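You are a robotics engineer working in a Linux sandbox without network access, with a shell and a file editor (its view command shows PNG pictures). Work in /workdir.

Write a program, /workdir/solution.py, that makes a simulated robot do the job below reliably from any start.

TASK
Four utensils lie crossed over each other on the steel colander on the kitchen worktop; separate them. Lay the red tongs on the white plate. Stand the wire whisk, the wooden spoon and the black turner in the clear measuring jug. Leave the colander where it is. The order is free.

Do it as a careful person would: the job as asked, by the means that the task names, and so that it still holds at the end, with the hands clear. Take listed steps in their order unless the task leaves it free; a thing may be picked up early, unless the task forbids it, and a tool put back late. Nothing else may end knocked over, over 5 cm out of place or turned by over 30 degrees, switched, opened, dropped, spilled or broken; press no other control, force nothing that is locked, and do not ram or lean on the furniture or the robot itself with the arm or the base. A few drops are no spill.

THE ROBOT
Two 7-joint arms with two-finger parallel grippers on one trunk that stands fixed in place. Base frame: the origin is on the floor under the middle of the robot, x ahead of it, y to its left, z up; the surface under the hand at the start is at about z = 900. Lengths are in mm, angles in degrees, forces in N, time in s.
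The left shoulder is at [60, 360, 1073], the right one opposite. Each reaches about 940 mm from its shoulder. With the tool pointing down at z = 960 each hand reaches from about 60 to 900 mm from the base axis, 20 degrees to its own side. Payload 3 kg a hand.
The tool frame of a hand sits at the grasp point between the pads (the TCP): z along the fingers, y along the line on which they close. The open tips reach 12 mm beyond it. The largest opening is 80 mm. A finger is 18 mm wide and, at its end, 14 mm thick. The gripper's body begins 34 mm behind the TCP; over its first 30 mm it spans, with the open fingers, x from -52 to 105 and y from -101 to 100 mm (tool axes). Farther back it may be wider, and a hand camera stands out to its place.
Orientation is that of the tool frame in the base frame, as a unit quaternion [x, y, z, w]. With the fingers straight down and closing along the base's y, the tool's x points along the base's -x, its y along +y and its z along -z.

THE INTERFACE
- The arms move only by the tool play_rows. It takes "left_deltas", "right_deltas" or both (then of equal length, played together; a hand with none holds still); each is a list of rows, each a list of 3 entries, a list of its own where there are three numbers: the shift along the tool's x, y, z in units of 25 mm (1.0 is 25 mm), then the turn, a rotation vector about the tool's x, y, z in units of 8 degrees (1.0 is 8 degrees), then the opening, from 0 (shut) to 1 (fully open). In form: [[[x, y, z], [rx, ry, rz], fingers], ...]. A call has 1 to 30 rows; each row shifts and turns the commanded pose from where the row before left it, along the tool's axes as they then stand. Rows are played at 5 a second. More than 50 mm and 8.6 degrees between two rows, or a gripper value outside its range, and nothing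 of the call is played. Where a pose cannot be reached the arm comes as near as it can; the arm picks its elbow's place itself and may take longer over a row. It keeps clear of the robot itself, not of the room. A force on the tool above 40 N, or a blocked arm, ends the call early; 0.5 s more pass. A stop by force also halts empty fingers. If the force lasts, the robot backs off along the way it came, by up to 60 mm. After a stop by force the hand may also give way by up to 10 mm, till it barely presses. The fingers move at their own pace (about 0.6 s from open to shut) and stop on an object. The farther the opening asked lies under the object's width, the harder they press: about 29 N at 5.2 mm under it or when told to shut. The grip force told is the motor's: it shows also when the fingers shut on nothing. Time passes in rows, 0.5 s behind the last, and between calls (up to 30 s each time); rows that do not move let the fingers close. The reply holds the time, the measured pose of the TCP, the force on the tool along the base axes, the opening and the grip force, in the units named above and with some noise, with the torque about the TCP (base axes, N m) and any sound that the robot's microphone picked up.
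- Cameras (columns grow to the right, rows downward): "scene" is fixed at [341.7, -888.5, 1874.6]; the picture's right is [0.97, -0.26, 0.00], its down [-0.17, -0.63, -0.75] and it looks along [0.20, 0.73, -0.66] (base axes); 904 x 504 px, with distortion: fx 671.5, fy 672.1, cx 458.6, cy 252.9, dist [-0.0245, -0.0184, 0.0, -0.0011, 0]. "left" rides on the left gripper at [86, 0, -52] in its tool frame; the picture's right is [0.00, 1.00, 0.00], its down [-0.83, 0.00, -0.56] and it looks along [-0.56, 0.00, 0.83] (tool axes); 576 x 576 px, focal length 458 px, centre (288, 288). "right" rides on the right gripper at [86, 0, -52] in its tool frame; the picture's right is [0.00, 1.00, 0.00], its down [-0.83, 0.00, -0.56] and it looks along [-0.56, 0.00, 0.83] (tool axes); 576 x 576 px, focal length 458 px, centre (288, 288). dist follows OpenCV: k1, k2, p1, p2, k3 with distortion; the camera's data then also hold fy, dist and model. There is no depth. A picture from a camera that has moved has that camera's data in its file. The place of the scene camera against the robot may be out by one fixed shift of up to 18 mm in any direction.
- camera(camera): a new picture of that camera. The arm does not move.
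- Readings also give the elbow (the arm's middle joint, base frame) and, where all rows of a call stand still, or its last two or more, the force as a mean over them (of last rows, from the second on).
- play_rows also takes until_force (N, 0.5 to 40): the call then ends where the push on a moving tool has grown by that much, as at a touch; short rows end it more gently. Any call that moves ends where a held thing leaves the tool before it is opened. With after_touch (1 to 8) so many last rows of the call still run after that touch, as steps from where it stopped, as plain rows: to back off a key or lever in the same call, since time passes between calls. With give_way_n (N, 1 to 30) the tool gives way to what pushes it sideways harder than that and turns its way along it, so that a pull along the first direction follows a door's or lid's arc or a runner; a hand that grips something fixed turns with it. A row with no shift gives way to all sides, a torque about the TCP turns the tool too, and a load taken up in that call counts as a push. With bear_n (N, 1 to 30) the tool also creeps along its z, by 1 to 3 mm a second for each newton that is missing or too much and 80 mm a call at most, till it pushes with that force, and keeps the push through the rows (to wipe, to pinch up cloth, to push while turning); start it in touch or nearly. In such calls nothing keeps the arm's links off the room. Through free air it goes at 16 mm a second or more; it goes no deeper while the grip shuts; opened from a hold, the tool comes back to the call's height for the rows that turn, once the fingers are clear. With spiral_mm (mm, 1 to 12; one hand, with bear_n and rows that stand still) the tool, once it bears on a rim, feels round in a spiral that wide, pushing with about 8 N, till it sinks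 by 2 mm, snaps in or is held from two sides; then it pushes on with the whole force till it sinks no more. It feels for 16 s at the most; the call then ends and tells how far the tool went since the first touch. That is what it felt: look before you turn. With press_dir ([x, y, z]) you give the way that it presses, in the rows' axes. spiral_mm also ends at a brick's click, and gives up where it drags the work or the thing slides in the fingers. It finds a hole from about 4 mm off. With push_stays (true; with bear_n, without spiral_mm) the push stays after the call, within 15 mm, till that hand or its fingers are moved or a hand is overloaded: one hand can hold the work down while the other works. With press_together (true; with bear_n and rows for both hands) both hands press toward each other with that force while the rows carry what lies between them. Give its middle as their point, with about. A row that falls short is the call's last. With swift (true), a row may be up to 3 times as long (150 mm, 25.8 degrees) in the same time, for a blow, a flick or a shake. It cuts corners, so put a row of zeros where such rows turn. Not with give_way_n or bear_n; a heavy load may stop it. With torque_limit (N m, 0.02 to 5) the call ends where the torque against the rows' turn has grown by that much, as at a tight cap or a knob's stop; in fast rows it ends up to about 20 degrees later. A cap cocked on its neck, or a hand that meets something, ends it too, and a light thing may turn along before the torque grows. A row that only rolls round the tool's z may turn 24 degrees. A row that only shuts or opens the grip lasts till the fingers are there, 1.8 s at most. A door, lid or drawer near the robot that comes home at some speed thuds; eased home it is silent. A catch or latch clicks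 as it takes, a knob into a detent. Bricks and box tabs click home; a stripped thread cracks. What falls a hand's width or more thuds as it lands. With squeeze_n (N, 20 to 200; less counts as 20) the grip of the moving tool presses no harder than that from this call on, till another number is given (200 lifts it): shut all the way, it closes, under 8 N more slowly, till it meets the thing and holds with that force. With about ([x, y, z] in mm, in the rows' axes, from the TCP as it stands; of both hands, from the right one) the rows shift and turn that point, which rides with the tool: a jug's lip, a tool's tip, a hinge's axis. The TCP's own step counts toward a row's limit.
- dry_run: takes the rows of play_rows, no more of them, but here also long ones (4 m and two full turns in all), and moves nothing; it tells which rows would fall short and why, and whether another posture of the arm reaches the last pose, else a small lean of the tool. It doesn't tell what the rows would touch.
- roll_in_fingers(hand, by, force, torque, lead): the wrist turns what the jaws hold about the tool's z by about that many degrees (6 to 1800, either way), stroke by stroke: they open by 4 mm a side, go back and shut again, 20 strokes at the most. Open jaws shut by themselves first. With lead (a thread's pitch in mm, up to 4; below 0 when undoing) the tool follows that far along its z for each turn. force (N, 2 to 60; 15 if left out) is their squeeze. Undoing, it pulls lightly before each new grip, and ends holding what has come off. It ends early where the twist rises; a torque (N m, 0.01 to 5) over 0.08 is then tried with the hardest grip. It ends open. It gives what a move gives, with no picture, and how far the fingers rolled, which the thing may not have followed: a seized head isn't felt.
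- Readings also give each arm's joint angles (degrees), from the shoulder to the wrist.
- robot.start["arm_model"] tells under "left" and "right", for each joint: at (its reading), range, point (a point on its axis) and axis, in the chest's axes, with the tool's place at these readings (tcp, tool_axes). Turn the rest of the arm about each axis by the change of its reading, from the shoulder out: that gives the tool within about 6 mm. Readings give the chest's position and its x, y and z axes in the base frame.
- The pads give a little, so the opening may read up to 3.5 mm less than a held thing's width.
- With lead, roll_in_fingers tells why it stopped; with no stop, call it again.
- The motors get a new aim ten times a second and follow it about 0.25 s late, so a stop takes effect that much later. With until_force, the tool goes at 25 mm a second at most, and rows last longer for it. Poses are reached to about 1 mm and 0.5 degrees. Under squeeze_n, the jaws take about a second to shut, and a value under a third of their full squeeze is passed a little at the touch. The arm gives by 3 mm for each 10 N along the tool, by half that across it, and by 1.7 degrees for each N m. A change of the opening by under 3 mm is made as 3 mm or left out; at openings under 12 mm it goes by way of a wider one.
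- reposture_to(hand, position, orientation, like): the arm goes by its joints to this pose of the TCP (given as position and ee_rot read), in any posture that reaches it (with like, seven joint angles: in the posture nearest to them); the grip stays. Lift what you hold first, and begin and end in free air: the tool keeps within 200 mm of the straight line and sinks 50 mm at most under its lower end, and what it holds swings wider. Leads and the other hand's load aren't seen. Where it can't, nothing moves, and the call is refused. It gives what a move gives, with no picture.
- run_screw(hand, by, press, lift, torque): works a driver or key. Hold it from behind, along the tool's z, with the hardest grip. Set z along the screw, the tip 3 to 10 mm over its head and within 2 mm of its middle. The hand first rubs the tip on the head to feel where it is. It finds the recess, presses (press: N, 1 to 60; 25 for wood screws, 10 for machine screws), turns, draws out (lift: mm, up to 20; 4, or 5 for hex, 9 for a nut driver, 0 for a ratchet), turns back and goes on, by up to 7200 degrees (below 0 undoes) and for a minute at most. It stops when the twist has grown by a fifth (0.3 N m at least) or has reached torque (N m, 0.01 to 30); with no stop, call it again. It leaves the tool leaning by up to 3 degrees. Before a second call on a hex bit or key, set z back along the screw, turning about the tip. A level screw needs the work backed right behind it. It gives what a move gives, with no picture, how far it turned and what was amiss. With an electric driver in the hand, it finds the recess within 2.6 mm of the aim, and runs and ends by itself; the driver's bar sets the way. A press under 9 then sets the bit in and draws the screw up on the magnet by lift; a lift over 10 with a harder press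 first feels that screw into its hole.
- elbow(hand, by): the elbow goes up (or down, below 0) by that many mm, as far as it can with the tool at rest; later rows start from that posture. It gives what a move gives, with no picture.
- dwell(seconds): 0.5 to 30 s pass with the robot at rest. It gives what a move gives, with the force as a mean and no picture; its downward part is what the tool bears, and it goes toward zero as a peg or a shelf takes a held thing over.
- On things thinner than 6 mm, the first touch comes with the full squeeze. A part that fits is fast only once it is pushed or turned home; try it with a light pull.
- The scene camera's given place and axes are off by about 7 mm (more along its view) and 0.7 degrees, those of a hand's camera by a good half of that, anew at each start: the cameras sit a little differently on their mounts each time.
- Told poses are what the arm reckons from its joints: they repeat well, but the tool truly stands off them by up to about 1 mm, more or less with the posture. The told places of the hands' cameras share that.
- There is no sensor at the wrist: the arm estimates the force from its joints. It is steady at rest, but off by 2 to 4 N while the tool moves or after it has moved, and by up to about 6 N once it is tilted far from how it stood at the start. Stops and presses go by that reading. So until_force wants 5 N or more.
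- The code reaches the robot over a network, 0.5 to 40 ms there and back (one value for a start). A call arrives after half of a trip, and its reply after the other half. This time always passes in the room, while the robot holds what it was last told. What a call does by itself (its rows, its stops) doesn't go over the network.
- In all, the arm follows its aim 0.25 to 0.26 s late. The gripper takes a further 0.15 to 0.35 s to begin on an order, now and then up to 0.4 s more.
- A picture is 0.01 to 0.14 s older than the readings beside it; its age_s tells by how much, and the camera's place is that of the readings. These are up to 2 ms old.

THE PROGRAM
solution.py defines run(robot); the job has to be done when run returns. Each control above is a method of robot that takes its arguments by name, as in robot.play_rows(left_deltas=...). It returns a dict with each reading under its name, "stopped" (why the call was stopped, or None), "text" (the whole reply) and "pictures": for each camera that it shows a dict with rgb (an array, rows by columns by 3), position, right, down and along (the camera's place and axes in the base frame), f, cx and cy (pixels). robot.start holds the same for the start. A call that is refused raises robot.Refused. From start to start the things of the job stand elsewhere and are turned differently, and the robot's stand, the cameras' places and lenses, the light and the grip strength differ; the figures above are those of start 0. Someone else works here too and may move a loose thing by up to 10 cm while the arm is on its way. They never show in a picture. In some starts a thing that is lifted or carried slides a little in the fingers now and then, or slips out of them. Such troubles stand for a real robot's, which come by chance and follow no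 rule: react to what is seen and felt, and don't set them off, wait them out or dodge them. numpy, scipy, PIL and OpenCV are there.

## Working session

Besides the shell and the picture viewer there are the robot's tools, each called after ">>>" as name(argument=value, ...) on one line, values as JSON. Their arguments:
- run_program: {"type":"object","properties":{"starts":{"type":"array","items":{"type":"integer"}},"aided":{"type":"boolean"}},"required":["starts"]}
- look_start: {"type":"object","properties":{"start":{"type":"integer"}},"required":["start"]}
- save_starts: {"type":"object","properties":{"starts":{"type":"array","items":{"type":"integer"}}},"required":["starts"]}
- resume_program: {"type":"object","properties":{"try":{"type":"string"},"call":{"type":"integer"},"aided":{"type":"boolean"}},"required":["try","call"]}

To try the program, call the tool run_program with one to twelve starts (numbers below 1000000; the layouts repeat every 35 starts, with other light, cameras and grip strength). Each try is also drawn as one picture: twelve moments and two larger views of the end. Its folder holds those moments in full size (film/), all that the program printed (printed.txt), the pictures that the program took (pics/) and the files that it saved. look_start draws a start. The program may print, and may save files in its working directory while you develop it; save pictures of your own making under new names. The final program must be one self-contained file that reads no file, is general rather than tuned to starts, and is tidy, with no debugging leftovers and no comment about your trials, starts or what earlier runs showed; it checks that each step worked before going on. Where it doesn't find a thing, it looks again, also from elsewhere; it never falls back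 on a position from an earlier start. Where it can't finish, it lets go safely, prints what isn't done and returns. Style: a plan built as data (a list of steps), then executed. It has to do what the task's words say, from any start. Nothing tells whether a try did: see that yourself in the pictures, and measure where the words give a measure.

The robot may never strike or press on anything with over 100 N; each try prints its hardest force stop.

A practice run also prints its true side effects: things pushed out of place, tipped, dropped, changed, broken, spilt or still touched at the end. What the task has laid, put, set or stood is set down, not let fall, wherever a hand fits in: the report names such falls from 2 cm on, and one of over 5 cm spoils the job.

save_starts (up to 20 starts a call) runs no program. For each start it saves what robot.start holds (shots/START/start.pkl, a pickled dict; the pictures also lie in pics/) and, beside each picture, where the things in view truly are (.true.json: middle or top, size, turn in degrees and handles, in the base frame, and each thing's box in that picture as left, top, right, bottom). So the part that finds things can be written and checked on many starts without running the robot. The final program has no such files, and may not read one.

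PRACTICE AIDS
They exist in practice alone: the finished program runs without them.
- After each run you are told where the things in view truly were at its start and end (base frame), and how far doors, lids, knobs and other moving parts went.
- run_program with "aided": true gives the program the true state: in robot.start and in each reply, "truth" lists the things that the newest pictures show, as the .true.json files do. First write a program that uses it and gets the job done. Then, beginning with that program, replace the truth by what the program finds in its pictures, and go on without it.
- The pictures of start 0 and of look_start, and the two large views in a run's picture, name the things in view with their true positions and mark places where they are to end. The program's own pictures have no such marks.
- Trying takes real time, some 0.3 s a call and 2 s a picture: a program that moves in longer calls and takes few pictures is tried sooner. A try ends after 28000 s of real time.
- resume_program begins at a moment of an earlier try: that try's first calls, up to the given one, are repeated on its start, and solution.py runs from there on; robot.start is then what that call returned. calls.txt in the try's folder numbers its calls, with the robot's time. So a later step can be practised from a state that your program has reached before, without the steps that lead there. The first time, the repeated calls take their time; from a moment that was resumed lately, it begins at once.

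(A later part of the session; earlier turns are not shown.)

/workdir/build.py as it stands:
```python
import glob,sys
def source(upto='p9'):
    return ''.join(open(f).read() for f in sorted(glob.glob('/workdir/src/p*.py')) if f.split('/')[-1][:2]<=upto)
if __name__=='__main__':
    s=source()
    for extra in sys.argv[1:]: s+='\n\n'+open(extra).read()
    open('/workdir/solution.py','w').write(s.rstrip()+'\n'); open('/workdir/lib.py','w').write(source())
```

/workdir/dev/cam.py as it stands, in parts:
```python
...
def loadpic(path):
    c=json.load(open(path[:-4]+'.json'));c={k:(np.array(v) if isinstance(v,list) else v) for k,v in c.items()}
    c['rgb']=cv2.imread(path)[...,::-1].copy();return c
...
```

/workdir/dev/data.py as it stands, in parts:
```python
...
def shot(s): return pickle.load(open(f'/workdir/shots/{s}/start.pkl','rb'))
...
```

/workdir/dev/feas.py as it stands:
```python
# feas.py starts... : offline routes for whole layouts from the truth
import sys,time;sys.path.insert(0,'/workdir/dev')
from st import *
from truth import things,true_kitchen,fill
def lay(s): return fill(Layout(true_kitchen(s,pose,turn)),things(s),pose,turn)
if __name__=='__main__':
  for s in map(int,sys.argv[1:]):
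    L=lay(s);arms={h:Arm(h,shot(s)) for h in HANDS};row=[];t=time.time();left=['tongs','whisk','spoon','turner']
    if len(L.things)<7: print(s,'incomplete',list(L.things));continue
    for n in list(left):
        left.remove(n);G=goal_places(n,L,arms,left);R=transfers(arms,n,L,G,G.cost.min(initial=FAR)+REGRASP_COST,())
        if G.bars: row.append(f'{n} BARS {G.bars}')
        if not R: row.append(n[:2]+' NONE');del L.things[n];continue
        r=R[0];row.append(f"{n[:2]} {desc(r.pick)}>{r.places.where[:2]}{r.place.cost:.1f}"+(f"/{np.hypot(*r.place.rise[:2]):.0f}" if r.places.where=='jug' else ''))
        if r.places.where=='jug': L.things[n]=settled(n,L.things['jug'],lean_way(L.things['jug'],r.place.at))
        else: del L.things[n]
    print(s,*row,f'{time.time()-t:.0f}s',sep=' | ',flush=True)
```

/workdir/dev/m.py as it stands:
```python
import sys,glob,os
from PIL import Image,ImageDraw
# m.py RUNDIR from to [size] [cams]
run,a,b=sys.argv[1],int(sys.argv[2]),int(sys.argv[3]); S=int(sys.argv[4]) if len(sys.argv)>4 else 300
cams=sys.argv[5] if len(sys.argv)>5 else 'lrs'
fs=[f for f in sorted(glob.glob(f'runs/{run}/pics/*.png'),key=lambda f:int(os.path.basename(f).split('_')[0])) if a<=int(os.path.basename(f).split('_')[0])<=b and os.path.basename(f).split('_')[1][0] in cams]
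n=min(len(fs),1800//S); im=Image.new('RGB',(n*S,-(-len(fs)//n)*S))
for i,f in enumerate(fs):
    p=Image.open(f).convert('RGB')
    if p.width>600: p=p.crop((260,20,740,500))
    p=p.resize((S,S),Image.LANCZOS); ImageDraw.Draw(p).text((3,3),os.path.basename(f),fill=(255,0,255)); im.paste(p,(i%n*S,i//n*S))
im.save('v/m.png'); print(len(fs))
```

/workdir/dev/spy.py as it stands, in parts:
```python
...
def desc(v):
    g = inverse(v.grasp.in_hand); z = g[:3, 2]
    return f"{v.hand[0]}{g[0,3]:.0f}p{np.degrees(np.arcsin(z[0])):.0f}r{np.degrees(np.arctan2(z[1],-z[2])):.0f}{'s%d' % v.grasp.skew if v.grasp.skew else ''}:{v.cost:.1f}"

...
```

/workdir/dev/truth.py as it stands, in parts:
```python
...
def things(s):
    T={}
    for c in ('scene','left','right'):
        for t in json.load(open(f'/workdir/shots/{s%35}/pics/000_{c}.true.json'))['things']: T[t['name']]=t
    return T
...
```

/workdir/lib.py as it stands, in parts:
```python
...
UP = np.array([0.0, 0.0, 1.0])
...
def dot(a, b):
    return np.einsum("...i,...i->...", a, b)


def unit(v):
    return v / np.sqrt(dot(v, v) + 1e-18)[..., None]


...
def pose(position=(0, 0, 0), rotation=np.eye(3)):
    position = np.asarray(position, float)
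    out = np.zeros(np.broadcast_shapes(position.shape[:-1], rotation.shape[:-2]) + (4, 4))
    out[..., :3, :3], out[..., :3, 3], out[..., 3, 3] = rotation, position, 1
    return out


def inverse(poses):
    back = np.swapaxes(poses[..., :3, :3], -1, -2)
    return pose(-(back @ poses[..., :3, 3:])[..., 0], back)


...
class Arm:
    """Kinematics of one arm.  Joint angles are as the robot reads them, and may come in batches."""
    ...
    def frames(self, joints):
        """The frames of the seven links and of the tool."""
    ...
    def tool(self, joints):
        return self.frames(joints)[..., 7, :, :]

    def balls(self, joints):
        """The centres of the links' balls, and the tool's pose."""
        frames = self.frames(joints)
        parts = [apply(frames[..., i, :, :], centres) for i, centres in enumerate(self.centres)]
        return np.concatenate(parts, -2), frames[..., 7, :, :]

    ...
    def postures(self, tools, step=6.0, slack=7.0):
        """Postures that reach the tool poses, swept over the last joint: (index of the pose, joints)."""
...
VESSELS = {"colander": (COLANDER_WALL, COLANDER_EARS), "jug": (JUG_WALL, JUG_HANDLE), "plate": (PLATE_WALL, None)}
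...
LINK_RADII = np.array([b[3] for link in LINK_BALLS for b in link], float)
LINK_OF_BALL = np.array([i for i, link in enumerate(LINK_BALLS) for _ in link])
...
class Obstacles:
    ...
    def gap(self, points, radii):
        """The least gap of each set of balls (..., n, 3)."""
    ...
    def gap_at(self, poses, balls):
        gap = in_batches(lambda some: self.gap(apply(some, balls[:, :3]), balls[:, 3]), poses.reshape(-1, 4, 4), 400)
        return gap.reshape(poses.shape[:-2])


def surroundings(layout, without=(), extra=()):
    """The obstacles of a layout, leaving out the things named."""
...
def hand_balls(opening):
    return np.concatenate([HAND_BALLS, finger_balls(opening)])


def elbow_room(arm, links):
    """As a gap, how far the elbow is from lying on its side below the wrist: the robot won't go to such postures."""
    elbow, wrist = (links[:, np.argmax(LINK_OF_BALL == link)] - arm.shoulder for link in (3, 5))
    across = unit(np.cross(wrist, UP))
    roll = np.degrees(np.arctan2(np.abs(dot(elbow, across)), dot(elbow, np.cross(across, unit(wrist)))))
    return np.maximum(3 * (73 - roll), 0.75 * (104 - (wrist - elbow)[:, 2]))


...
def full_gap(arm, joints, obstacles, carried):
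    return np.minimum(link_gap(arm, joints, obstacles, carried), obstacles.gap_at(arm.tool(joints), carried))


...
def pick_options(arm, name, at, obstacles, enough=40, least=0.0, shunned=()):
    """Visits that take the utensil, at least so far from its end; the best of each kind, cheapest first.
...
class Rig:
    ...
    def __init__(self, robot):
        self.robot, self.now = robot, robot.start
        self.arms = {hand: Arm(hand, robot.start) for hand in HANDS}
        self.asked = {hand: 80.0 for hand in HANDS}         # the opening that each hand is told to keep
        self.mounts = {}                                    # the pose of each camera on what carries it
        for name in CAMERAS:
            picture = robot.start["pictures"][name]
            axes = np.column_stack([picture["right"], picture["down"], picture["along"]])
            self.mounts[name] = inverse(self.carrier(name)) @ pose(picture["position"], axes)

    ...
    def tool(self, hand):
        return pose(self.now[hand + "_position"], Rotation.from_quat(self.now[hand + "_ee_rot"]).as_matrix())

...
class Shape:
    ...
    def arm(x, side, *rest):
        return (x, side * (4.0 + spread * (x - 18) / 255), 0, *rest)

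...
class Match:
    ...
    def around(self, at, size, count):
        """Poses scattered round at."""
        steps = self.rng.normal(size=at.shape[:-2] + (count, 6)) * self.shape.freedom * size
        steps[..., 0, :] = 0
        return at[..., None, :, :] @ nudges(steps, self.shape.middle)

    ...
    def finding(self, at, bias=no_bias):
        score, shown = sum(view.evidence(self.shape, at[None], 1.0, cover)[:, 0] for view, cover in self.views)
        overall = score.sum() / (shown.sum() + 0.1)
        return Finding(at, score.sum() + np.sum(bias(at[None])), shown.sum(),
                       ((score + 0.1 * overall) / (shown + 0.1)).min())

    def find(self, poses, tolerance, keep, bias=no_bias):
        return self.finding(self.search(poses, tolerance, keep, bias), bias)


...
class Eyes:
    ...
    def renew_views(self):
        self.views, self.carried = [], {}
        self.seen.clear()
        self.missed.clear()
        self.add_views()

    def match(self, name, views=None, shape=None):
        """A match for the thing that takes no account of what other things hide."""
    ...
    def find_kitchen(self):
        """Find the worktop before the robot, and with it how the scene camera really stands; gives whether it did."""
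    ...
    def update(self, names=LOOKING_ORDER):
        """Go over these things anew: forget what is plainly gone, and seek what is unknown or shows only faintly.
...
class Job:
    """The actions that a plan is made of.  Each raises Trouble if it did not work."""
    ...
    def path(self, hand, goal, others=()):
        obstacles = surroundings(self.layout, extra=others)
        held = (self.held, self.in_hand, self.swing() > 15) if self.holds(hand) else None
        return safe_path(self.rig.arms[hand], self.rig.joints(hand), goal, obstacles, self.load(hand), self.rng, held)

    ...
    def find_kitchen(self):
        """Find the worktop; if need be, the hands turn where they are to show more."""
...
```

```bash
cd /workdir; export OMP_NUM_THREADS=1 OPENBLAS_NUM_THREADS=1; cat > dev/first.py <<'EOF'
# first.py start [run] : offline find_vessels on the first pictures
import sys,time;sys.path.insert(0,'/workdir/dev')
from feas import *
from cam import loadpic
class Still:
    class Refused(Exception): pass
    def __init__(s,st,run=None): s.start=shot(st);s.run=run
    def camera(s,camera):
        if s.run: return {'pictures':{camera:loadpic(glob.glob(f'/workdir/runs/{s.run}/pics/00[123]_{camera}.png')[0])}}
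        return s.start
def first(s,run=None):
    j=Job(Still(s,run));j.eyes.renew_views();j.eyes.find_kitchen();j.eyes.update(VESSELS);return j
if __name__=='__main__':
    s=int(sys.argv[1]);j=first(s,sys.argv[2] if len(sys.argv)>2 else None);T=lay(s%35)
    ang=lambda a:np.degrees(np.arctan2(a[1,0],a[0,0])).round(1)
    print('kitchen',j.layout.kitchen[:3,3],ang(j.layout.kitchen),'true',T.kitchen[:3,3],ang(T.kitchen))
    for n in VESSELS:
        a=j.layout.things.get(n);f=a is not None and j.eyes.match(n).finding(a);g=j.eyes.match(n).find(j.eyes.match(n).around(T.things[n],4,500),4,8)
        print(n,None if a is None else (a[:3,3],ang(a),round(f.quality,2),round(f.shown,2),round(f.score,2)),'true',T.things[n][:3,3],ang(T.things[n]),round(g.quality,2),round(g.shown,2),round(g.score,2))
EOF
python3 dev/first.py 1013 027_start1013 > /tmp/a.txt & python3 dev/first.py 1037 027_start1037; wait; cat /tmp/a.txt; python3 dev/m.py 027_start1037 0 45 300
```

```text
kitchen [1080.1  279.6   -0. ] -0.1 true [1080.  282.    0.] 0.0
colander None true [886.  -9.   0.] -90.0 0.14 1.53 0.35
jug (array([ 601.8, -137.8,    0. ]), np.float64(-120.5), np.float32(0.45), np.float32(1.65), np.float64(0.78)) true [ 602.9 -137.3    0. ] -122.0 0.45 1.65 0.78
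plate (array([628.5, 143.5,  -0. ]), np.float64(-10.4), np.float32(0.78), np.float32(1.32), np.float64(1.09)) true [630. 145.   0.] 0.0 0.72 1.35 1.06
kitchen [980.5 434.9  -0. ] 0.4 true [980. 432.   0.] 0.0
colander (array([768. , -32.1,   0. ]), np.float64(-139.5), np.float32(0.21), np.float32(1.15), np.float64(0.31)) true [769. -34.   0.] -15.0 0.28 1.01 0.29
jug (array([656.5, 292.5,   0. ]), np.float64(110.9), np.float32(0.2), np.float32(1.12), np.float64(0.3)) true [459.2 -77.    0. ] 87.0 0.2 0.57 0.14
plate (array([715.9, 315.6,  -0. ]), np.float64(-153.5), np.float32(0.78), np.float32(1.1), np.float64(0.92)) true [717. 316.   0.] 0.0 0.77 1.12 0.92
23
```

View /workdir/v/m.png

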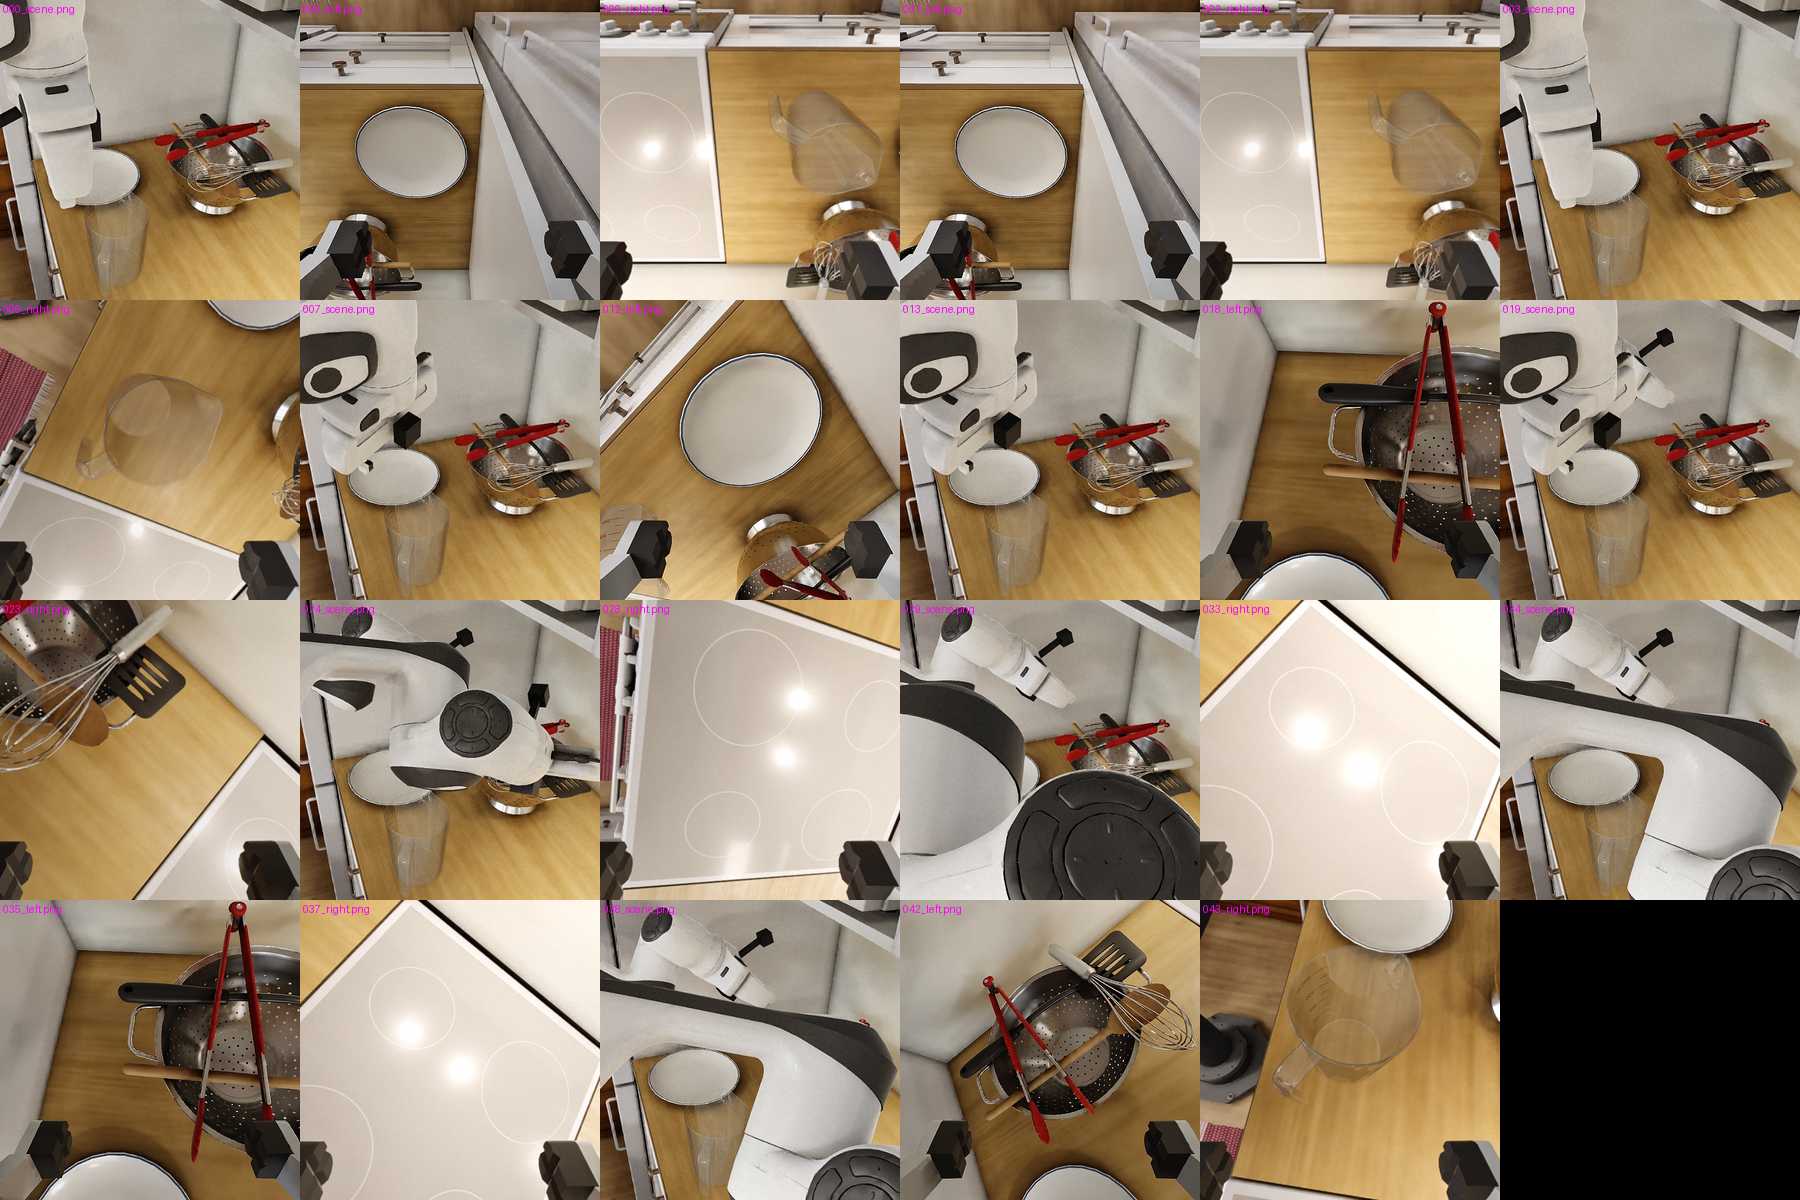

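```bash
cd /workdir; export OMP_NUM_THREADS=1 OPENBLAS_NUM_THREADS=1; cat > /tmp/t13.py <<'EOF'
import sys,time;sys.path.insert(0,'/workdir/dev')
from feas import *
from cam import loadpic,proj
L=lay(1013%35);S=shot(1013);arm=Arm('right',S)
p=S['pictures']['right'];M=inverse(pose(S['right_position'],Rotation.from_quat(S['right_ee_rot']).as_matrix()))@pose(p['position'],np.column_stack([p['right'],p['down'],p['along']]))
p=loadpic('/workdir/runs/027_start1013/pics/029_right.png');T=pose(p['position'],np.column_stack([p['right'],p['down'],p['along']]))@inverse(M)
i,q=arm.postures(T[None],step=8.,slack=2)
ob=surroundings(L)
for j in q:
    links,_=arm.balls(j);g=np.array([ob.gap(l[None],r) for l,r in zip(links,LINK_RADII)]);g[LINK_OF_BALL<2]=99
    print(j.round(),'elbow',arm.frames(j)[3,:3,3].round(),'gap',g.min().round(),LINK_OF_BALL[g.argmin()],links[g.argmin()].round())
print(ob.gap_at(T,hand_balls(60)))
EOF
python3 /tmp/t13.py; python3 - <<'EOF'
from PIL import Image
a=Image.open('/workdir/runs/027_start1013/pics/030_scene.png').convert('RGB');import glob
print(glob.glob('/workdir/runs/027_start1013/film/*'))
im=Image.new('RGB',(1808,1008));im.paste(a.resize((1808,1008),Image.LANCZOS));im.save('/workdir/v/m.png')
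EOF
```

```text
[  44.   33.  -41.   75.   70.   70. -191.] elbow [ 258. -242. 1305.] gap -34.0 4 [ 653. -132. 1367.]
[   7.   27.   12.   78.   42.   56. -183.] elbow [ 273. -316. 1316.] gap -24.0 4 [ 642. -139. 1357.]
[ -14.   32.   42.   79.   24.   51. -175.] elbow [ 288. -359. 1307.] gap -11.0 4 [ 633. -147. 1346.]
[ -24.   40.   58.   80.    8.   48. -167.] elbow [ 303. -392. 1289.] gap -5.0 5 [ 726. -227. 1340.]
[ -30.   48.   70.   80.   -7.   48. -159.] elbow [ 317. -418. 1266.] gap -5.0 5 [ 726. -227. 1340.]
[ -33.   57.   80.   79.  -23.   51. -151.] elbow [ 333. -438. 1235.] gap -5.0 5 [ 726. -227. 1340.]
[ -33.   68.   92.   78.  -41.   56. -143.] elbow [ 350. -451. 1193.] gap -5.0 5 [ 726. -227. 1340.]
[ -29.   86.  110.   75.  -68.   69. -135.] elbow [ 371. -446. 1124.] gap -5.0 5 [ 726. -227. 1340.]
[-136.  -33.  139.   75.   70.   70. -191.] elbow [ 258. -242. 1305.] gap -34.0 4 [ 653. -132. 1367.]
[ 156.  -40. -122.   80.    8.   48. -167.] elbow [ 303. -392. 1289.] gap -5.0 5 [ 726. -227. 1340.]
[ 150.  -48. -110.   80.   -7.   48. -159.] elbow [ 317. -418. 1266.] gap -5.0 5 [ 726. -227. 1340.]
[ 147.  -57. -100.   79.  -23.   51. -151.] elbow [ 333. -438. 1235.] gap -5.0 5 [ 726. -227. 1340.]
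[ 147.  -68.  -88.   78.  -41.   56. -143.] elbow [ 350. -451. 1193.] gap -5.0 5 [ 726. -227. 1340.]
[ 151.  -86.  -70.   75.  -68.   69. -135.] elbow [ 371. -446. 1124.] gap -5.0 5 [ 726. -227. 1340.]
[  62.   62.  -90.   75.  110.   96. -191.] elbow [ 264. -154. 1224.] gap -34.0 4 [ 653. -132. 1367.]
[  58.   82. -111.   78.  138.  111. -183.] elbow [ 288. -139. 1148.] gap -24.0 4 [ 642. -139. 1357.]
[  53.   93. -124.   79.  156.  117. -175.] elbow [ 308. -149. 1101.] gap -11.0 4 [ 633. -147. 1346.]
[-118.  -62.   90.   75.  110.   96. -191.] elbow [ 264. -154. 1224.] gap -34.0 4 [ 653. -132. 1367.]
[-122.  -82.   69.   78.  138.  111. -183.] elbow [ 288. -139. 1148.] gap -24.0 4 [ 642. -139. 1357.]
[-127.  -93.   56.   79.  156.  117. -175.] elbow [ 308. -149. 1101.] gap -11.0 4 [ 633. -147. 1346.]
41.3808468145084
['/workdir/runs/027_start1013/film/07_616s.png', '/workdir/runs/027_start1013/film/05_405s.png', '/workdir/runs/027_start1013/film/03_199s.png', '/workdir/runs/027_start1013/film/06_531s.png', '/workdir/runs/027_start1013/film/10_801s.png', '/workdir/runs/027_start1013/film/08_670s.png', '/workdir/runs/027_start1013/film/00_0s.png', '/workdir/runs/027_start1013/film/09_732s.png', '/workdir/runs/027_start1013/film/02_140s.png', '/workdir/runs/027_start1013/film/04_298s.png', '/workdir/runs/027_start1013/film/11_824s.png', '/workdir/runs/027_start1013/film/01_59s.png']
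```

View /workdir/v/m.png

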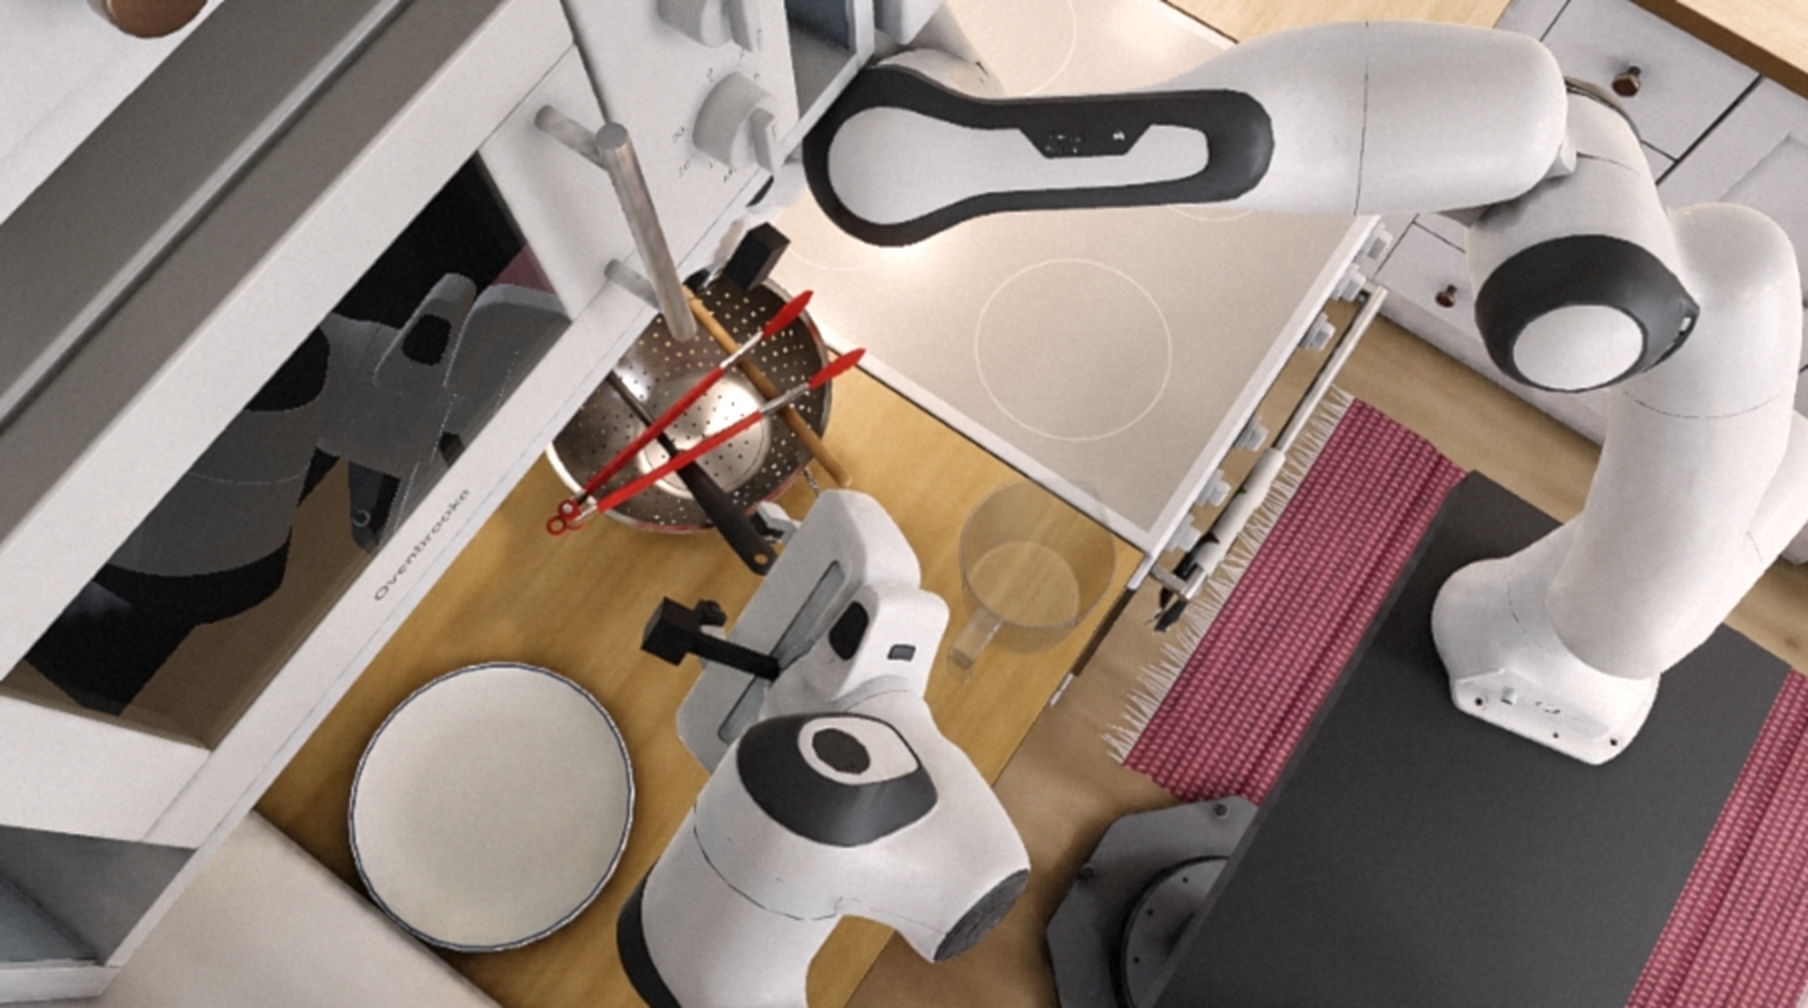

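```bash
cd /workdir; grep -l "STOPPED" runs/02[0-6]*/log.txt; grep -h "STOPPED" runs/02[0-6]*/log.txt | cut -c1-120; grep -c "elbow" runs/02[0-6]*/log.txt | grep -v ":0"; ls -d runs/02[0-6]* | wc -l; cat > solution.py <<'EOF'
def run(robot):
    s = robot.start
    print({k: s[k] for k in s if k.startswith("right_") or k in ("time", "stopped")})
EOF
```

```text
runs/020_start84/log.txt
runs/022_start57/log.txt
runs/022_start62/log.txt
runs/022_start92/log.txt
runs/025_start22/log.txt
runs/025_start64/log.txt
  #98 STOPPED stopped in row 6 (right hand): the force on the tool changed by as much as was asked; the commanded pose n
  #137 STOPPED stopped in row 2 (right hand): the force on the tool changed by as much as was asked; the commanded pose 
  #114 STOPPED stopped in row 5 (left hand): the force on the tool changed by as much as was asked; the commanded pose n
  #127 STOPPED stopped in row 5 (left hand): the force on the tool changed by as much as was asked; the commanded pose n
  #109 STOPPED stopped (right hand): the arm was blocked; the commanded pose is now the measured one
  #229 STOPPED stopped in row 3 (right hand): the held thing left the tool; the commanded pose is now the measured one
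  #271 STOPPED stopped in row 5 (right hand): the held thing left the tool; the commanded pose is now the measured one
  #304 STOPPED stopped in row 4 (right hand): the held thing left the tool; the commanded pose is now the measured one
  #337 STOPPED stopped in row 6 (right hand): the held thing left the tool; the commanded pose is now the measured one
  #428 STOPPED stopped in row 6 (right hand): the held thing left the tool; the commanded pose is now the measured one
  #465 STOPPED stopped in row 3 (right hand): the force on the tool changed by as much as was asked; the commanded pose 
  #609 STOPPED stopped in row 2 (right hand): the force on the tool changed by as much as was asked; the commanded pose 
  #625 STOPPED stopped in row 6 (right hand): the force on the tool changed by as much as was asked; the commanded pose 
  #692 STOPPED stopped in row 3 (right hand): the force on the tool changed by as much as was asked; the commanded pose 
  #708 STOPPED stopped in row 3 (right hand): the force on the tool changed by as much as was asked; the commanded pose 
runs/025_start22/log.txt:1
40
```

>>> resume_program(try="027_start1013", call=19)

```text
start 1013: the program ran to its end; ended at 63 s after 0 calls; force stops 0; side effects: none; picture: runs/029_start1013/film.png
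truly, at the start (base frame, mm): tongs middle [746.0, -23.0, 1048.0], turned -105.0 degrees; dinner plate middle [717.0, 316.0, 912.0], turned -50.0 degrees; whisk middle [837.0, -50.0, 1049.0], turned -107.0 degrees; measuring jug middle [460.0, -62.0, 972.0], turned 87.0 degrees; wooden spoon middle [756.0, -82.0, 1032.0], turned -15.0 degrees; turner middle [780.0, 4.0, 1032.0], turned -15.0 degrees; colander middle [769.0, -34.0, 962.0], turned -15.0 degrees; microwave door middle [672.0, 186.0, 1542.0], turned to 0.0 degrees (shut 0.0, open 100.0); microwave turntable middle [818.0, 178.0, 1459.0], turned to 0.0 degrees (shut 0.0, open 90.0); microwave timer dial middle [644.0, -38.0, 1500.0], turned to 0.0 degrees (shut 0.0, open 300.0); microwave power dial middle [644.0, -38.0, 1590.0], turned to 180.0 degrees (shut 0.0, open 180.0)
truly, at the end (base frame, mm): tongs middle [746.0, -23.0, 1048.0], turned -105.0 degrees; dinner plate middle [717.0, 316.0, 912.0], turned -50.0 degrees; whisk middle [837.0, -50.0, 1049.0], turned -107.0 degrees; measuring jug middle [460.0, -62.0, 972.0], turned 87.0 degrees; wooden spoon middle [756.0, -82.0, 1032.0], turned -15.0 degrees; turner middle [780.0, 4.0, 1032.0], turned -15.0 degrees; colander middle [769.0, -34.0, 962.0], turned -15.0 degrees; microwave timer dial middle [644.0, -38.0, 1500.0], turned to 0.0 degrees (shut 0.0, open 300.0); microwave turntable middle [818.0, 178.0, 1459.0], turned to 0.0 degrees (shut 0.0, open 90.0); microwave door middle [672.0, 186.0, 1542.0], turned to 0.0 degrees (shut 0.0, open 100.0); microwave power dial middle [644.0, -38.0, 1590.0], turned to 180.0 degrees (shut 0.0, open 180.0)
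truly, parts that move: microwave door turns from 0 (shut) to 100 (open) degrees: 0 at the start, 0 to 0 on the way, 0 at the end; microwave turntable turns from 0 (shut) to 90 (open) degrees: 0 at the start, 0 to 0 on the way, 0 at the end; microwave timer dial turns from 0 (shut) to 300 (open) degrees: 0 at the start, 0 to 0 on the way, 0 at the end; microwave power dial turns from 0 (shut) to 180 (open) degrees: 180 at the start, 180 to 180 on the way, 180 at the end; front left hob knob turns from 0 (shut) to 240 (open) degrees: 0 at the start, 0 to 0 on the way, 0 at the end; back left hob knob turns from 0 (shut) to 240 (open) degrees: 0 at the start, 0 to 0 on the way, 0 at the end; oven function knob turns from 0 (shut) to 120 (open) degrees: 0 at the start, 0 to 0 on the way, 0 at the end
{'stopped': None, 'time': 62.5, 'right_position': [750.5, -171.4, 1139.8], 'right_ee_rot': [0.729, -0.328, -0.262, -0.54], 'right_force': [1.5, 1.5, 0.6], 'right_moment': [0.25, -0.38, -0.11], 'right_grip_width': 80.0, 'right_finger_force': 0.0, 'right_joint angles': [-43.7, 47.5, 64.4, 86.2, 35.9, 63.2, -139.8], 'right_elbow': [297.0, -484.0, 1260.1]}
```

>>> resume_program(try="027_start1013", call=20)

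```text
start 1013: the program ran to its end; ended at 64 s after 0 calls; force stops 0; side effects: none; picture: runs/030_start1013/film.png
truly, at the start (base frame, mm): tongs middle [746.0, -23.0, 1048.0], turned -105.0 degrees; dinner plate middle [717.0, 316.0, 912.0], turned -50.0 degrees; whisk middle [837.0, -50.0, 1049.0], turned -107.0 degrees; measuring jug middle [460.0, -62.0, 972.0], turned 87.0 degrees; wooden spoon middle [756.0, -82.0, 1032.0], turned -15.0 degrees; turner middle [780.0, 4.0, 1032.0], turned -15.0 degrees; colander middle [769.0, -34.0, 962.0], turned -15.0 degrees; microwave door middle [672.0, 186.0, 1542.0], turned to 0.0 degrees (shut 0.0, open 100.0); microwave turntable middle [818.0, 178.0, 1459.0], turned to 0.0 degrees (shut 0.0, open 90.0); microwave timer dial middle [644.0, -38.0, 1500.0], turned to 0.0 degrees (shut 0.0, open 300.0); microwave power dial middle [644.0, -38.0, 1590.0], turned to 180.0 degrees (shut 0.0, open 180.0)
truly, at the end (base frame, mm): tongs middle [746.0, -23.0, 1048.0], turned -105.0 degrees; dinner plate middle [717.0, 316.0, 912.0], turned -50.0 degrees; whisk middle [837.0, -50.0, 1049.0], turned -107.0 degrees; measuring jug middle [460.0, -62.0, 972.0], turned 87.0 degrees; wooden spoon middle [756.0, -82.0, 1032.0], turned -15.0 degrees; turner middle [780.0, 4.0, 1032.0], turned -15.0 degrees; colander middle [769.0, -34.0, 962.0], turned -15.0 degrees; microwave timer dial middle [644.0, -38.0, 1500.0], turned to 0.0 degrees (shut 0.0, open 300.0); microwave turntable middle [818.0, 178.0, 1459.0], turned to 0.0 degrees (shut 0.0, open 90.0); microwave door middle [672.0, 186.0, 1542.0], turned to 0.0 degrees (shut 0.0, open 100.0); microwave power dial middle [644.0, -38.0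, 1590.0], turned to 180.0 degrees (shut 0.0, open 180.0)
truly, parts that move: microwave door turns from 0 (shut) to 100 (open) degrees: 0 at the start, 0 to 0 on the way, 0 at the end; microwave turntable turns from 0 (shut) to 90 (open) degrees: 0 at the start, 0 to 0 on the way, 0 at the end; microwave timer dial turns from 0 (shut) to 300 (open) degrees: 0 at the start, 0 to 0 on the way, 0 at the end; microwave power dial turns from 0 (shut) to 180 (open) degrees: 180 at the start, 180 to 180 on the way, 180 at the end
{'stopped': None, 'time': 63.9, 'right_position': [771.7, -175.9, 1173.7], 'right_ee_rot': [0.776, -0.028, -0.081, -0.625], 'right_force': [0.8, 0.6, 0.8], 'right_moment': [0.22, -0.36, -0.19], 'right_grip_width': 80.0, 'right_finger_force': 0.0, 'right_joint angles': [-42.8, 63.0, 77.2, 74.1, 18.2, 67.9, -169.8], 'right_elbow': [327.0, -498.0, 1200.1]}
```

>>> resume_program(try="027_start1013", call=21)

```text
start 1013: the program ran to its end; ended at 67 s after 0 calls; force stops 0; side effects: none; picture: runs/031_start1013/film.png
truly, at the start (base frame, mm): tongs middle [746.0, -23.0, 1048.0], turned -105.0 degrees; dinner plate middle [717.0, 316.0, 912.0], turned -50.0 degrees; whisk middle [837.0, -50.0, 1049.0], turned -107.0 degrees; measuring jug middle [460.0, -62.0, 972.0], turned 87.0 degrees; wooden spoon middle [756.0, -82.0, 1032.0], turned -15.0 degrees; turner middle [780.0, 4.0, 1032.0], turned -15.0 degrees; colander middle [769.0, -34.0, 962.0], turned -15.0 degrees; microwave door middle [672.0, 186.0, 1542.0], turned to 0.0 degrees (shut 0.0, open 100.0); microwave turntable middle [818.0, 178.0, 1459.0], turned to 0.0 degrees (shut 0.0, open 90.0); microwave timer dial middle [644.0, -38.0, 1500.0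], turned to 0.0 degrees (shut 0.0, open 300.0); microwave power dial middle [644.0, -38.0, 1590.0], turned to 180.0 degrees (shut 0.0, open 180.0)
truly, at the end (base frame, mm): tongs middle [746.0, -23.0, 1048.0], turned -105.0 degrees; dinner plate middle [717.0, 316.0, 912.0], turned -50.0 degrees; whisk middle [837.0, -50.0, 1049.0], turned -107.0 degrees; measuring jug middle [460.0, -62.0, 972.0], turned 87.0 degrees; wooden spoon middle [756.0, -82.0, 1032.0], turned -15.0 degrees; turner middle [780.0, 4.0, 1032.0], turned -15.0 degrees; colander middle [769.0, -34.0, 962.0], turned -15.0 degrees; microwave timer dial middle [644.0, -38.0, 1500.0], turned to 0.0 degrees (shut 0.0, open 300.0); microwave turntable middle [818.0, 178.0, 1459.0], turned to 0.0 degrees (shut 0.0, open 90.0); microwave door middle [672.0, 186.0, 1542.0], turned to 0.0 degrees (shut 0.0, open 100.0); microwave power dial middle [644.0, -38.0, 1590.0], turned to 180.0 degrees (shut 0.0, open 180.0)
truly, parts that move: microwave door turns from 0 (shut) to 100 (open) degrees: 0 at the start, 0 to 0 on the way, 0 at the end; microwave turntable turns from 0 (shut) to 90 (open) degrees: 0 at the start, 0 to 0 on the way, 0 at the end; microwave timer dial turns from 0 (shut) to 300 (open) degrees: 0 at the start, 0 to 0 on the way, 0 at the end; microwave power dial turns from 0 (shut) to 180 (open) degrees: 180 at the start, 180 to 180 on the way, 180 at the end
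{'stopped': 'stopped (right hand): the arm was blocked (hand on something outside); the commanded pose is now the measured one', 'time': 66.5, 'right_position': [736.6, -16.8, 1157.7], 'right_ee_rot': [0.928, 0.163, 0.077, -0.327], 'right_force': [-0.3, 0.2, -0.1], 'right_moment': [0.09, -0.26, -0.02], 'right_grip_width': 80.0, 'right_finger_force': 0.0, 'right_joint angles': [-7.5, 33.4, 38.4, 75.1, 17.0, 60.0, -183.5], 'right_elbow': [292.0, -339.0, 1301.1]}
```

```bash
cd /workdir; python3 build.py; ls runs | tail -4
```

```text
027_start1037
029_start1013
030_start1013
031_start1013
```

```bash
cd /workdir; export OMP_NUM_THREADS=1 OPENBLAS_NUM_THREADS=1; ls dev; cat > /tmp/t13b.py <<'EOF'
import sys,time;sys.path.insert(0,'/workdir/dev')
from feas import *
L=lay(1013%35);S=shot(1013);arm=Arm('right',S);ob=surroundings(L)
print(arm.low,arm.high)
def info(q):
    q=np.array(q,float);links,T=arm.balls(q[None])
    elbow, wrist = (links[:, np.argmax(LINK_OF_BALL == link)] - arm.shoulder for link in (3, 5))
    across = unit(np.cross(wrist, UP))
    roll = np.degrees(np.arctan2(np.abs(dot(elbow, across)), dot(elbow, np.cross(across, unit(wrist)))))
    print(q.round(),T[0,:3,3].round(),'roll',roll,'dz',(wrist-elbow)[:,2],'room',elbow_room(arm,links),'gap',full_gap(arm,q[None],ob,hand_balls(60)))
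q19=[-43.7, 47.5, 64.4, 86.2, 35.9, 63.2, -139.8];q20=[-42.8, 63.0, 77.2, 74.1, 18.2, 67.9, -169.8];q21=[-7.5, 33.4, 38.4, 75.1, 17.0, 60.0, -183.5]
for q in (q19,q20,q21): info(q)
for t in np.linspace(0,1.5,10): info(np.array(q20)+t*(np.array(q21)-q20))
for v in pick_options(arm,'tongs',L.things['tongs'],surroundings(L,('tongs',)))[:6]: print(desc(v));info(v.entry)
EOF
python3 /tmp/t13b.py; grep -B3 -A3 elbow runs/025_start22/log.txt | cut -c1-200
```

```text
aided.py
brief.py
cal.py
cam.py
cases.py
colours.py
data.py
early.py
ends.py
ev.py
falsepos.py
feas.py
first.py
inhand.py
jumps.py
kin.py
lg.py
linkov.py
look0.py
m.py
m1.py
m2.py
ov.py
ov0.py
padfit.py
refmount.py
refmounts.pkl
refollow.py
replay.py
reseek.py
shapefit.py
spy.py
st.py
sub.py
summ.py
tilt.py
truth.py
unused.py
worth.py
x2.py
x3.py
x4.py
[-164.  -99. -164.    6. -164.  -33. -209.] [164.  99. 164. 174. 164. 179. 119.]
[ -44.   48.   64.   86.   36.   63. -140.] [ 751. -171. 1141.] roll [42.5] dz [-52.2] room [117.2] gap [31.9]
[ -43.   63.   77.   74.   18.   68. -170.] [ 772. -175. 1174.] roll [62.] dz [10.4] room [70.2] gap [35.1]
[  -8.   33.   38.   75.   17.   60. -184.] [ 737.  -17. 1158.] roll [20.7] dz [-4.9] room [157.] gap [-18.5]
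[ -43.   63.   77.   74.   18.   68. -170.] [ 772. -175. 1174.] roll [62.] dz [10.4] room [70.2] gap [35.1]
[ -37.   58.   71.   74.   18.   67. -172.] [ 766. -131. 1148.] roll [54.4] dz [-4.9] room [81.7] gap [11.8]
[ -31.   53.   64.   74.   18.   65. -174.] [ 759.  -95. 1130.] roll [46.9] dz [-15.8] room [89.8] gap [-10.3]
[ -25.   48.   58.   75.   18.   64. -177.] [ 753.  -68. 1122.] roll [39.8] dz [-21.5] room [99.6] gap [-13.3]
[ -19.   43.   51.   75.   17.   63. -179.] [ 747.  -47. 1123.] roll [33.] dz [-21.7] room [120.] gap [-7.4]
[ -13.   38.   45.   75.   17.   61. -181.] [ 742.  -30. 1135.] roll [26.6] dz [-16.2] room [139.2] gap [2.5]
[  -8.   33.   38.   75.   17.   60. -184.] [ 737.  -17. 1158.] roll [20.7] dz [-4.9] room [157.] gap [-18.5]
[  -2.   28.   32.   75.   17.   59. -186.] [ 731.   -7. 1191.] roll [15.2] dz [11.7] room [173.3] gap [-58.]
[   4.   24.   25.   75.   17.   57. -188.] [ 722.   -0. 1234.] roll [10.5] dz [33.] room [187.6] gap [-58.]
[  10.   19.   19.   76.   16.   56. -190.] [ 710.    3. 1284.] roll [6.4] dz [58.4] room [199.9] gap [-60.]
r165p-30r10:0.6
[ 72.  33. -61.  96.  64.  55.  90.] [ 717.  -47. 1091.] roll [30.2] dz [-68.7] room [129.5] gap [17.7]
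r175p-30r10:0.7
[ 69.  29. -56.  97.  60.  52.  90.] [ 714.  -57. 1091.] roll [25.3] dz [-80.3] room [143.] gap [17.2]
r95p-30r10:0.9
[ 69.  42. -60.  83.  67.  58.  97.] [ 735.   21. 1093.] roll [37.1] dz [-35.6] room [107.6] gap [22.3]
r165p-20r20:1.3
[ 83.  40. -72.  98.  60.  49.  94.] [ 710.  -37. 1093.] roll [40.1] dz [-57.4] room [121.1] gap [19.4]
r175p-20r20:1.3
[ 82.  36. -69. 100.  56.  46.  95.] [ 708.  -47. 1092.] roll [35.6] dz [-70.6] room [131.] gap [18.3]
r95p-40r0:1.4
[ 47.  33. -31.  83.  62.  56.  97.] [ 740.   12. 1088.] roll [16.9] dz [-67.6] room [168.3] gap [19.3]
    E17 fin v4 t1 wh e7,22 q61/2.5|shift UNSURE h3 [-135.   -4.   24.   30.    0.   -1.]
    E18 fol v4 t3 co e2,-0 q32/1.9|pl e4,0 q75/1.4|ju e3,1 q44/0.7|sp e2,3 m26 q60/2.4|tu e3,2 q51/2.3|to e4,7 q43/1.7
    E19 fin v3 t1 wh e6,21 q55/1.6|shift h2 [-3.  2. -2.  1. -0. -1.]
  TROUBLE the right arm was stopped: its elbow went another way than planned
  width 47.6 of 58
#97 t184 find_vessels
    E20 upd v3 t1 co e2,1 q52/1.1|pl e4,0 q67/1.4|ju e4,0 q27/1.4
```

```bash
cd /workdir; export OMP_NUM_THREADS=1 OPENBLAS_NUM_THREADS=1; cat >> /tmp/t13b.py <<'EOF'
print()
q=2*np.array(q20)-q19;info(q);T=arm.tool(q);print(T[:3,:3].round(2))
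i,Q=arm.postures(T[None],step=4.,slack=0)
for j in Q:
    if abs(j[0])<100: info(j)
EOF
python3 /tmp/t13b.py | sed -n '/^$/,$p'; cat dev/x4.py | head -40
```

```text
[ -42.   78.   90.   62.    0.   73. -200.] [ 810. -237. 1171.] roll [82.3] dz [45.6] room [43.8] gap [43.8]
[[ 0.9  0.5 -0. ]
 [ 0.1 -0.1  1. ]
 [ 0.5 -0.9 -0.1]]
[ -40.   66.   72.   61.   23.   75. -209.] [ 810. -237. 1171.] roll [60.6] dz [15.9] room [66.1] gap [49.3]
[ -41.   71.   80.   62.   13.   73. -205.] [ 810. -237. 1171.] roll [70.4] dz [28.4] room [56.7] gap [52.]
[ -42.   77.   88.   62.    3.   73. -201.] [ 810. -237. 1171.] roll [79.6] dz [41.5] room [46.8] gap [46.8]
[ -42.   82.   95.   62.   -6.   73. -197.] [ 810. -237. 1171.] roll [88.7] dz [55.1] room [36.7] gap [36.7]
[ -41.   88.  102.   62.  -16.   74. -193.] [ 810. -237. 1171.] roll [98.1] dz [69.1] room [26.2] gap [26.2]
[ -39.   94.  111.   61.  -26.   76. -189.] [ 810. -237. 1171.] roll [108.3] dz [83.5] room [15.3] gap [15.3]
[  27.   74.  -85.   61.  157.  127. -209.] [ 810. -237. 1171.] roll [76.2] dz [42.3] room [46.3] gap [46.3]
[  22.   98. -118.   61. -154.  126. -189.] [ 810. -237. 1171.] roll [116.3] dz [96.9] room [5.4] gap [5.4]
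import sys;sys.path.insert(0,'/workdir/dev')
from st import *
np.set_printoptions(precision=0)
for c,st in ((102,'choose_place'),(225,'choose_route')):
  j=job_at('022_start1002',c,st);L=j.layout;arms=j.rig.arms
  print(on_axis(L.things['turner'],0,327).ravel())
  ways=np.arange(0,360,30.);standing=apply(settled('whisk',L.things['jug'],ways),UTENSILS['whisk'].balls[:,:3]);radii=UTENSILS['whisk'].balls[:,3]
  O=surroundings(L,('whisk','spoon','turner'))
  for arm in arms.values():
    for visit in pick_options(arm,'turner',L.things['turner'],O,15,0):
        links,tools=arm.balls(np.array([visit.entry,visit.exit]))
        body=[np.column_stack([part,LINK_RADII+LINK_SPARE]) for part in links]+[placed(hand_balls(50),t) for t in (*tools,visit.tool)]
        print(desc(visit),(ball_gap(standing,np.concatenate(body))-radii).min(1))
print(on_axis(L.things['whisk'],0,293),on_axis(settled('whisk',L.things['jug'],90.),0,293))
```

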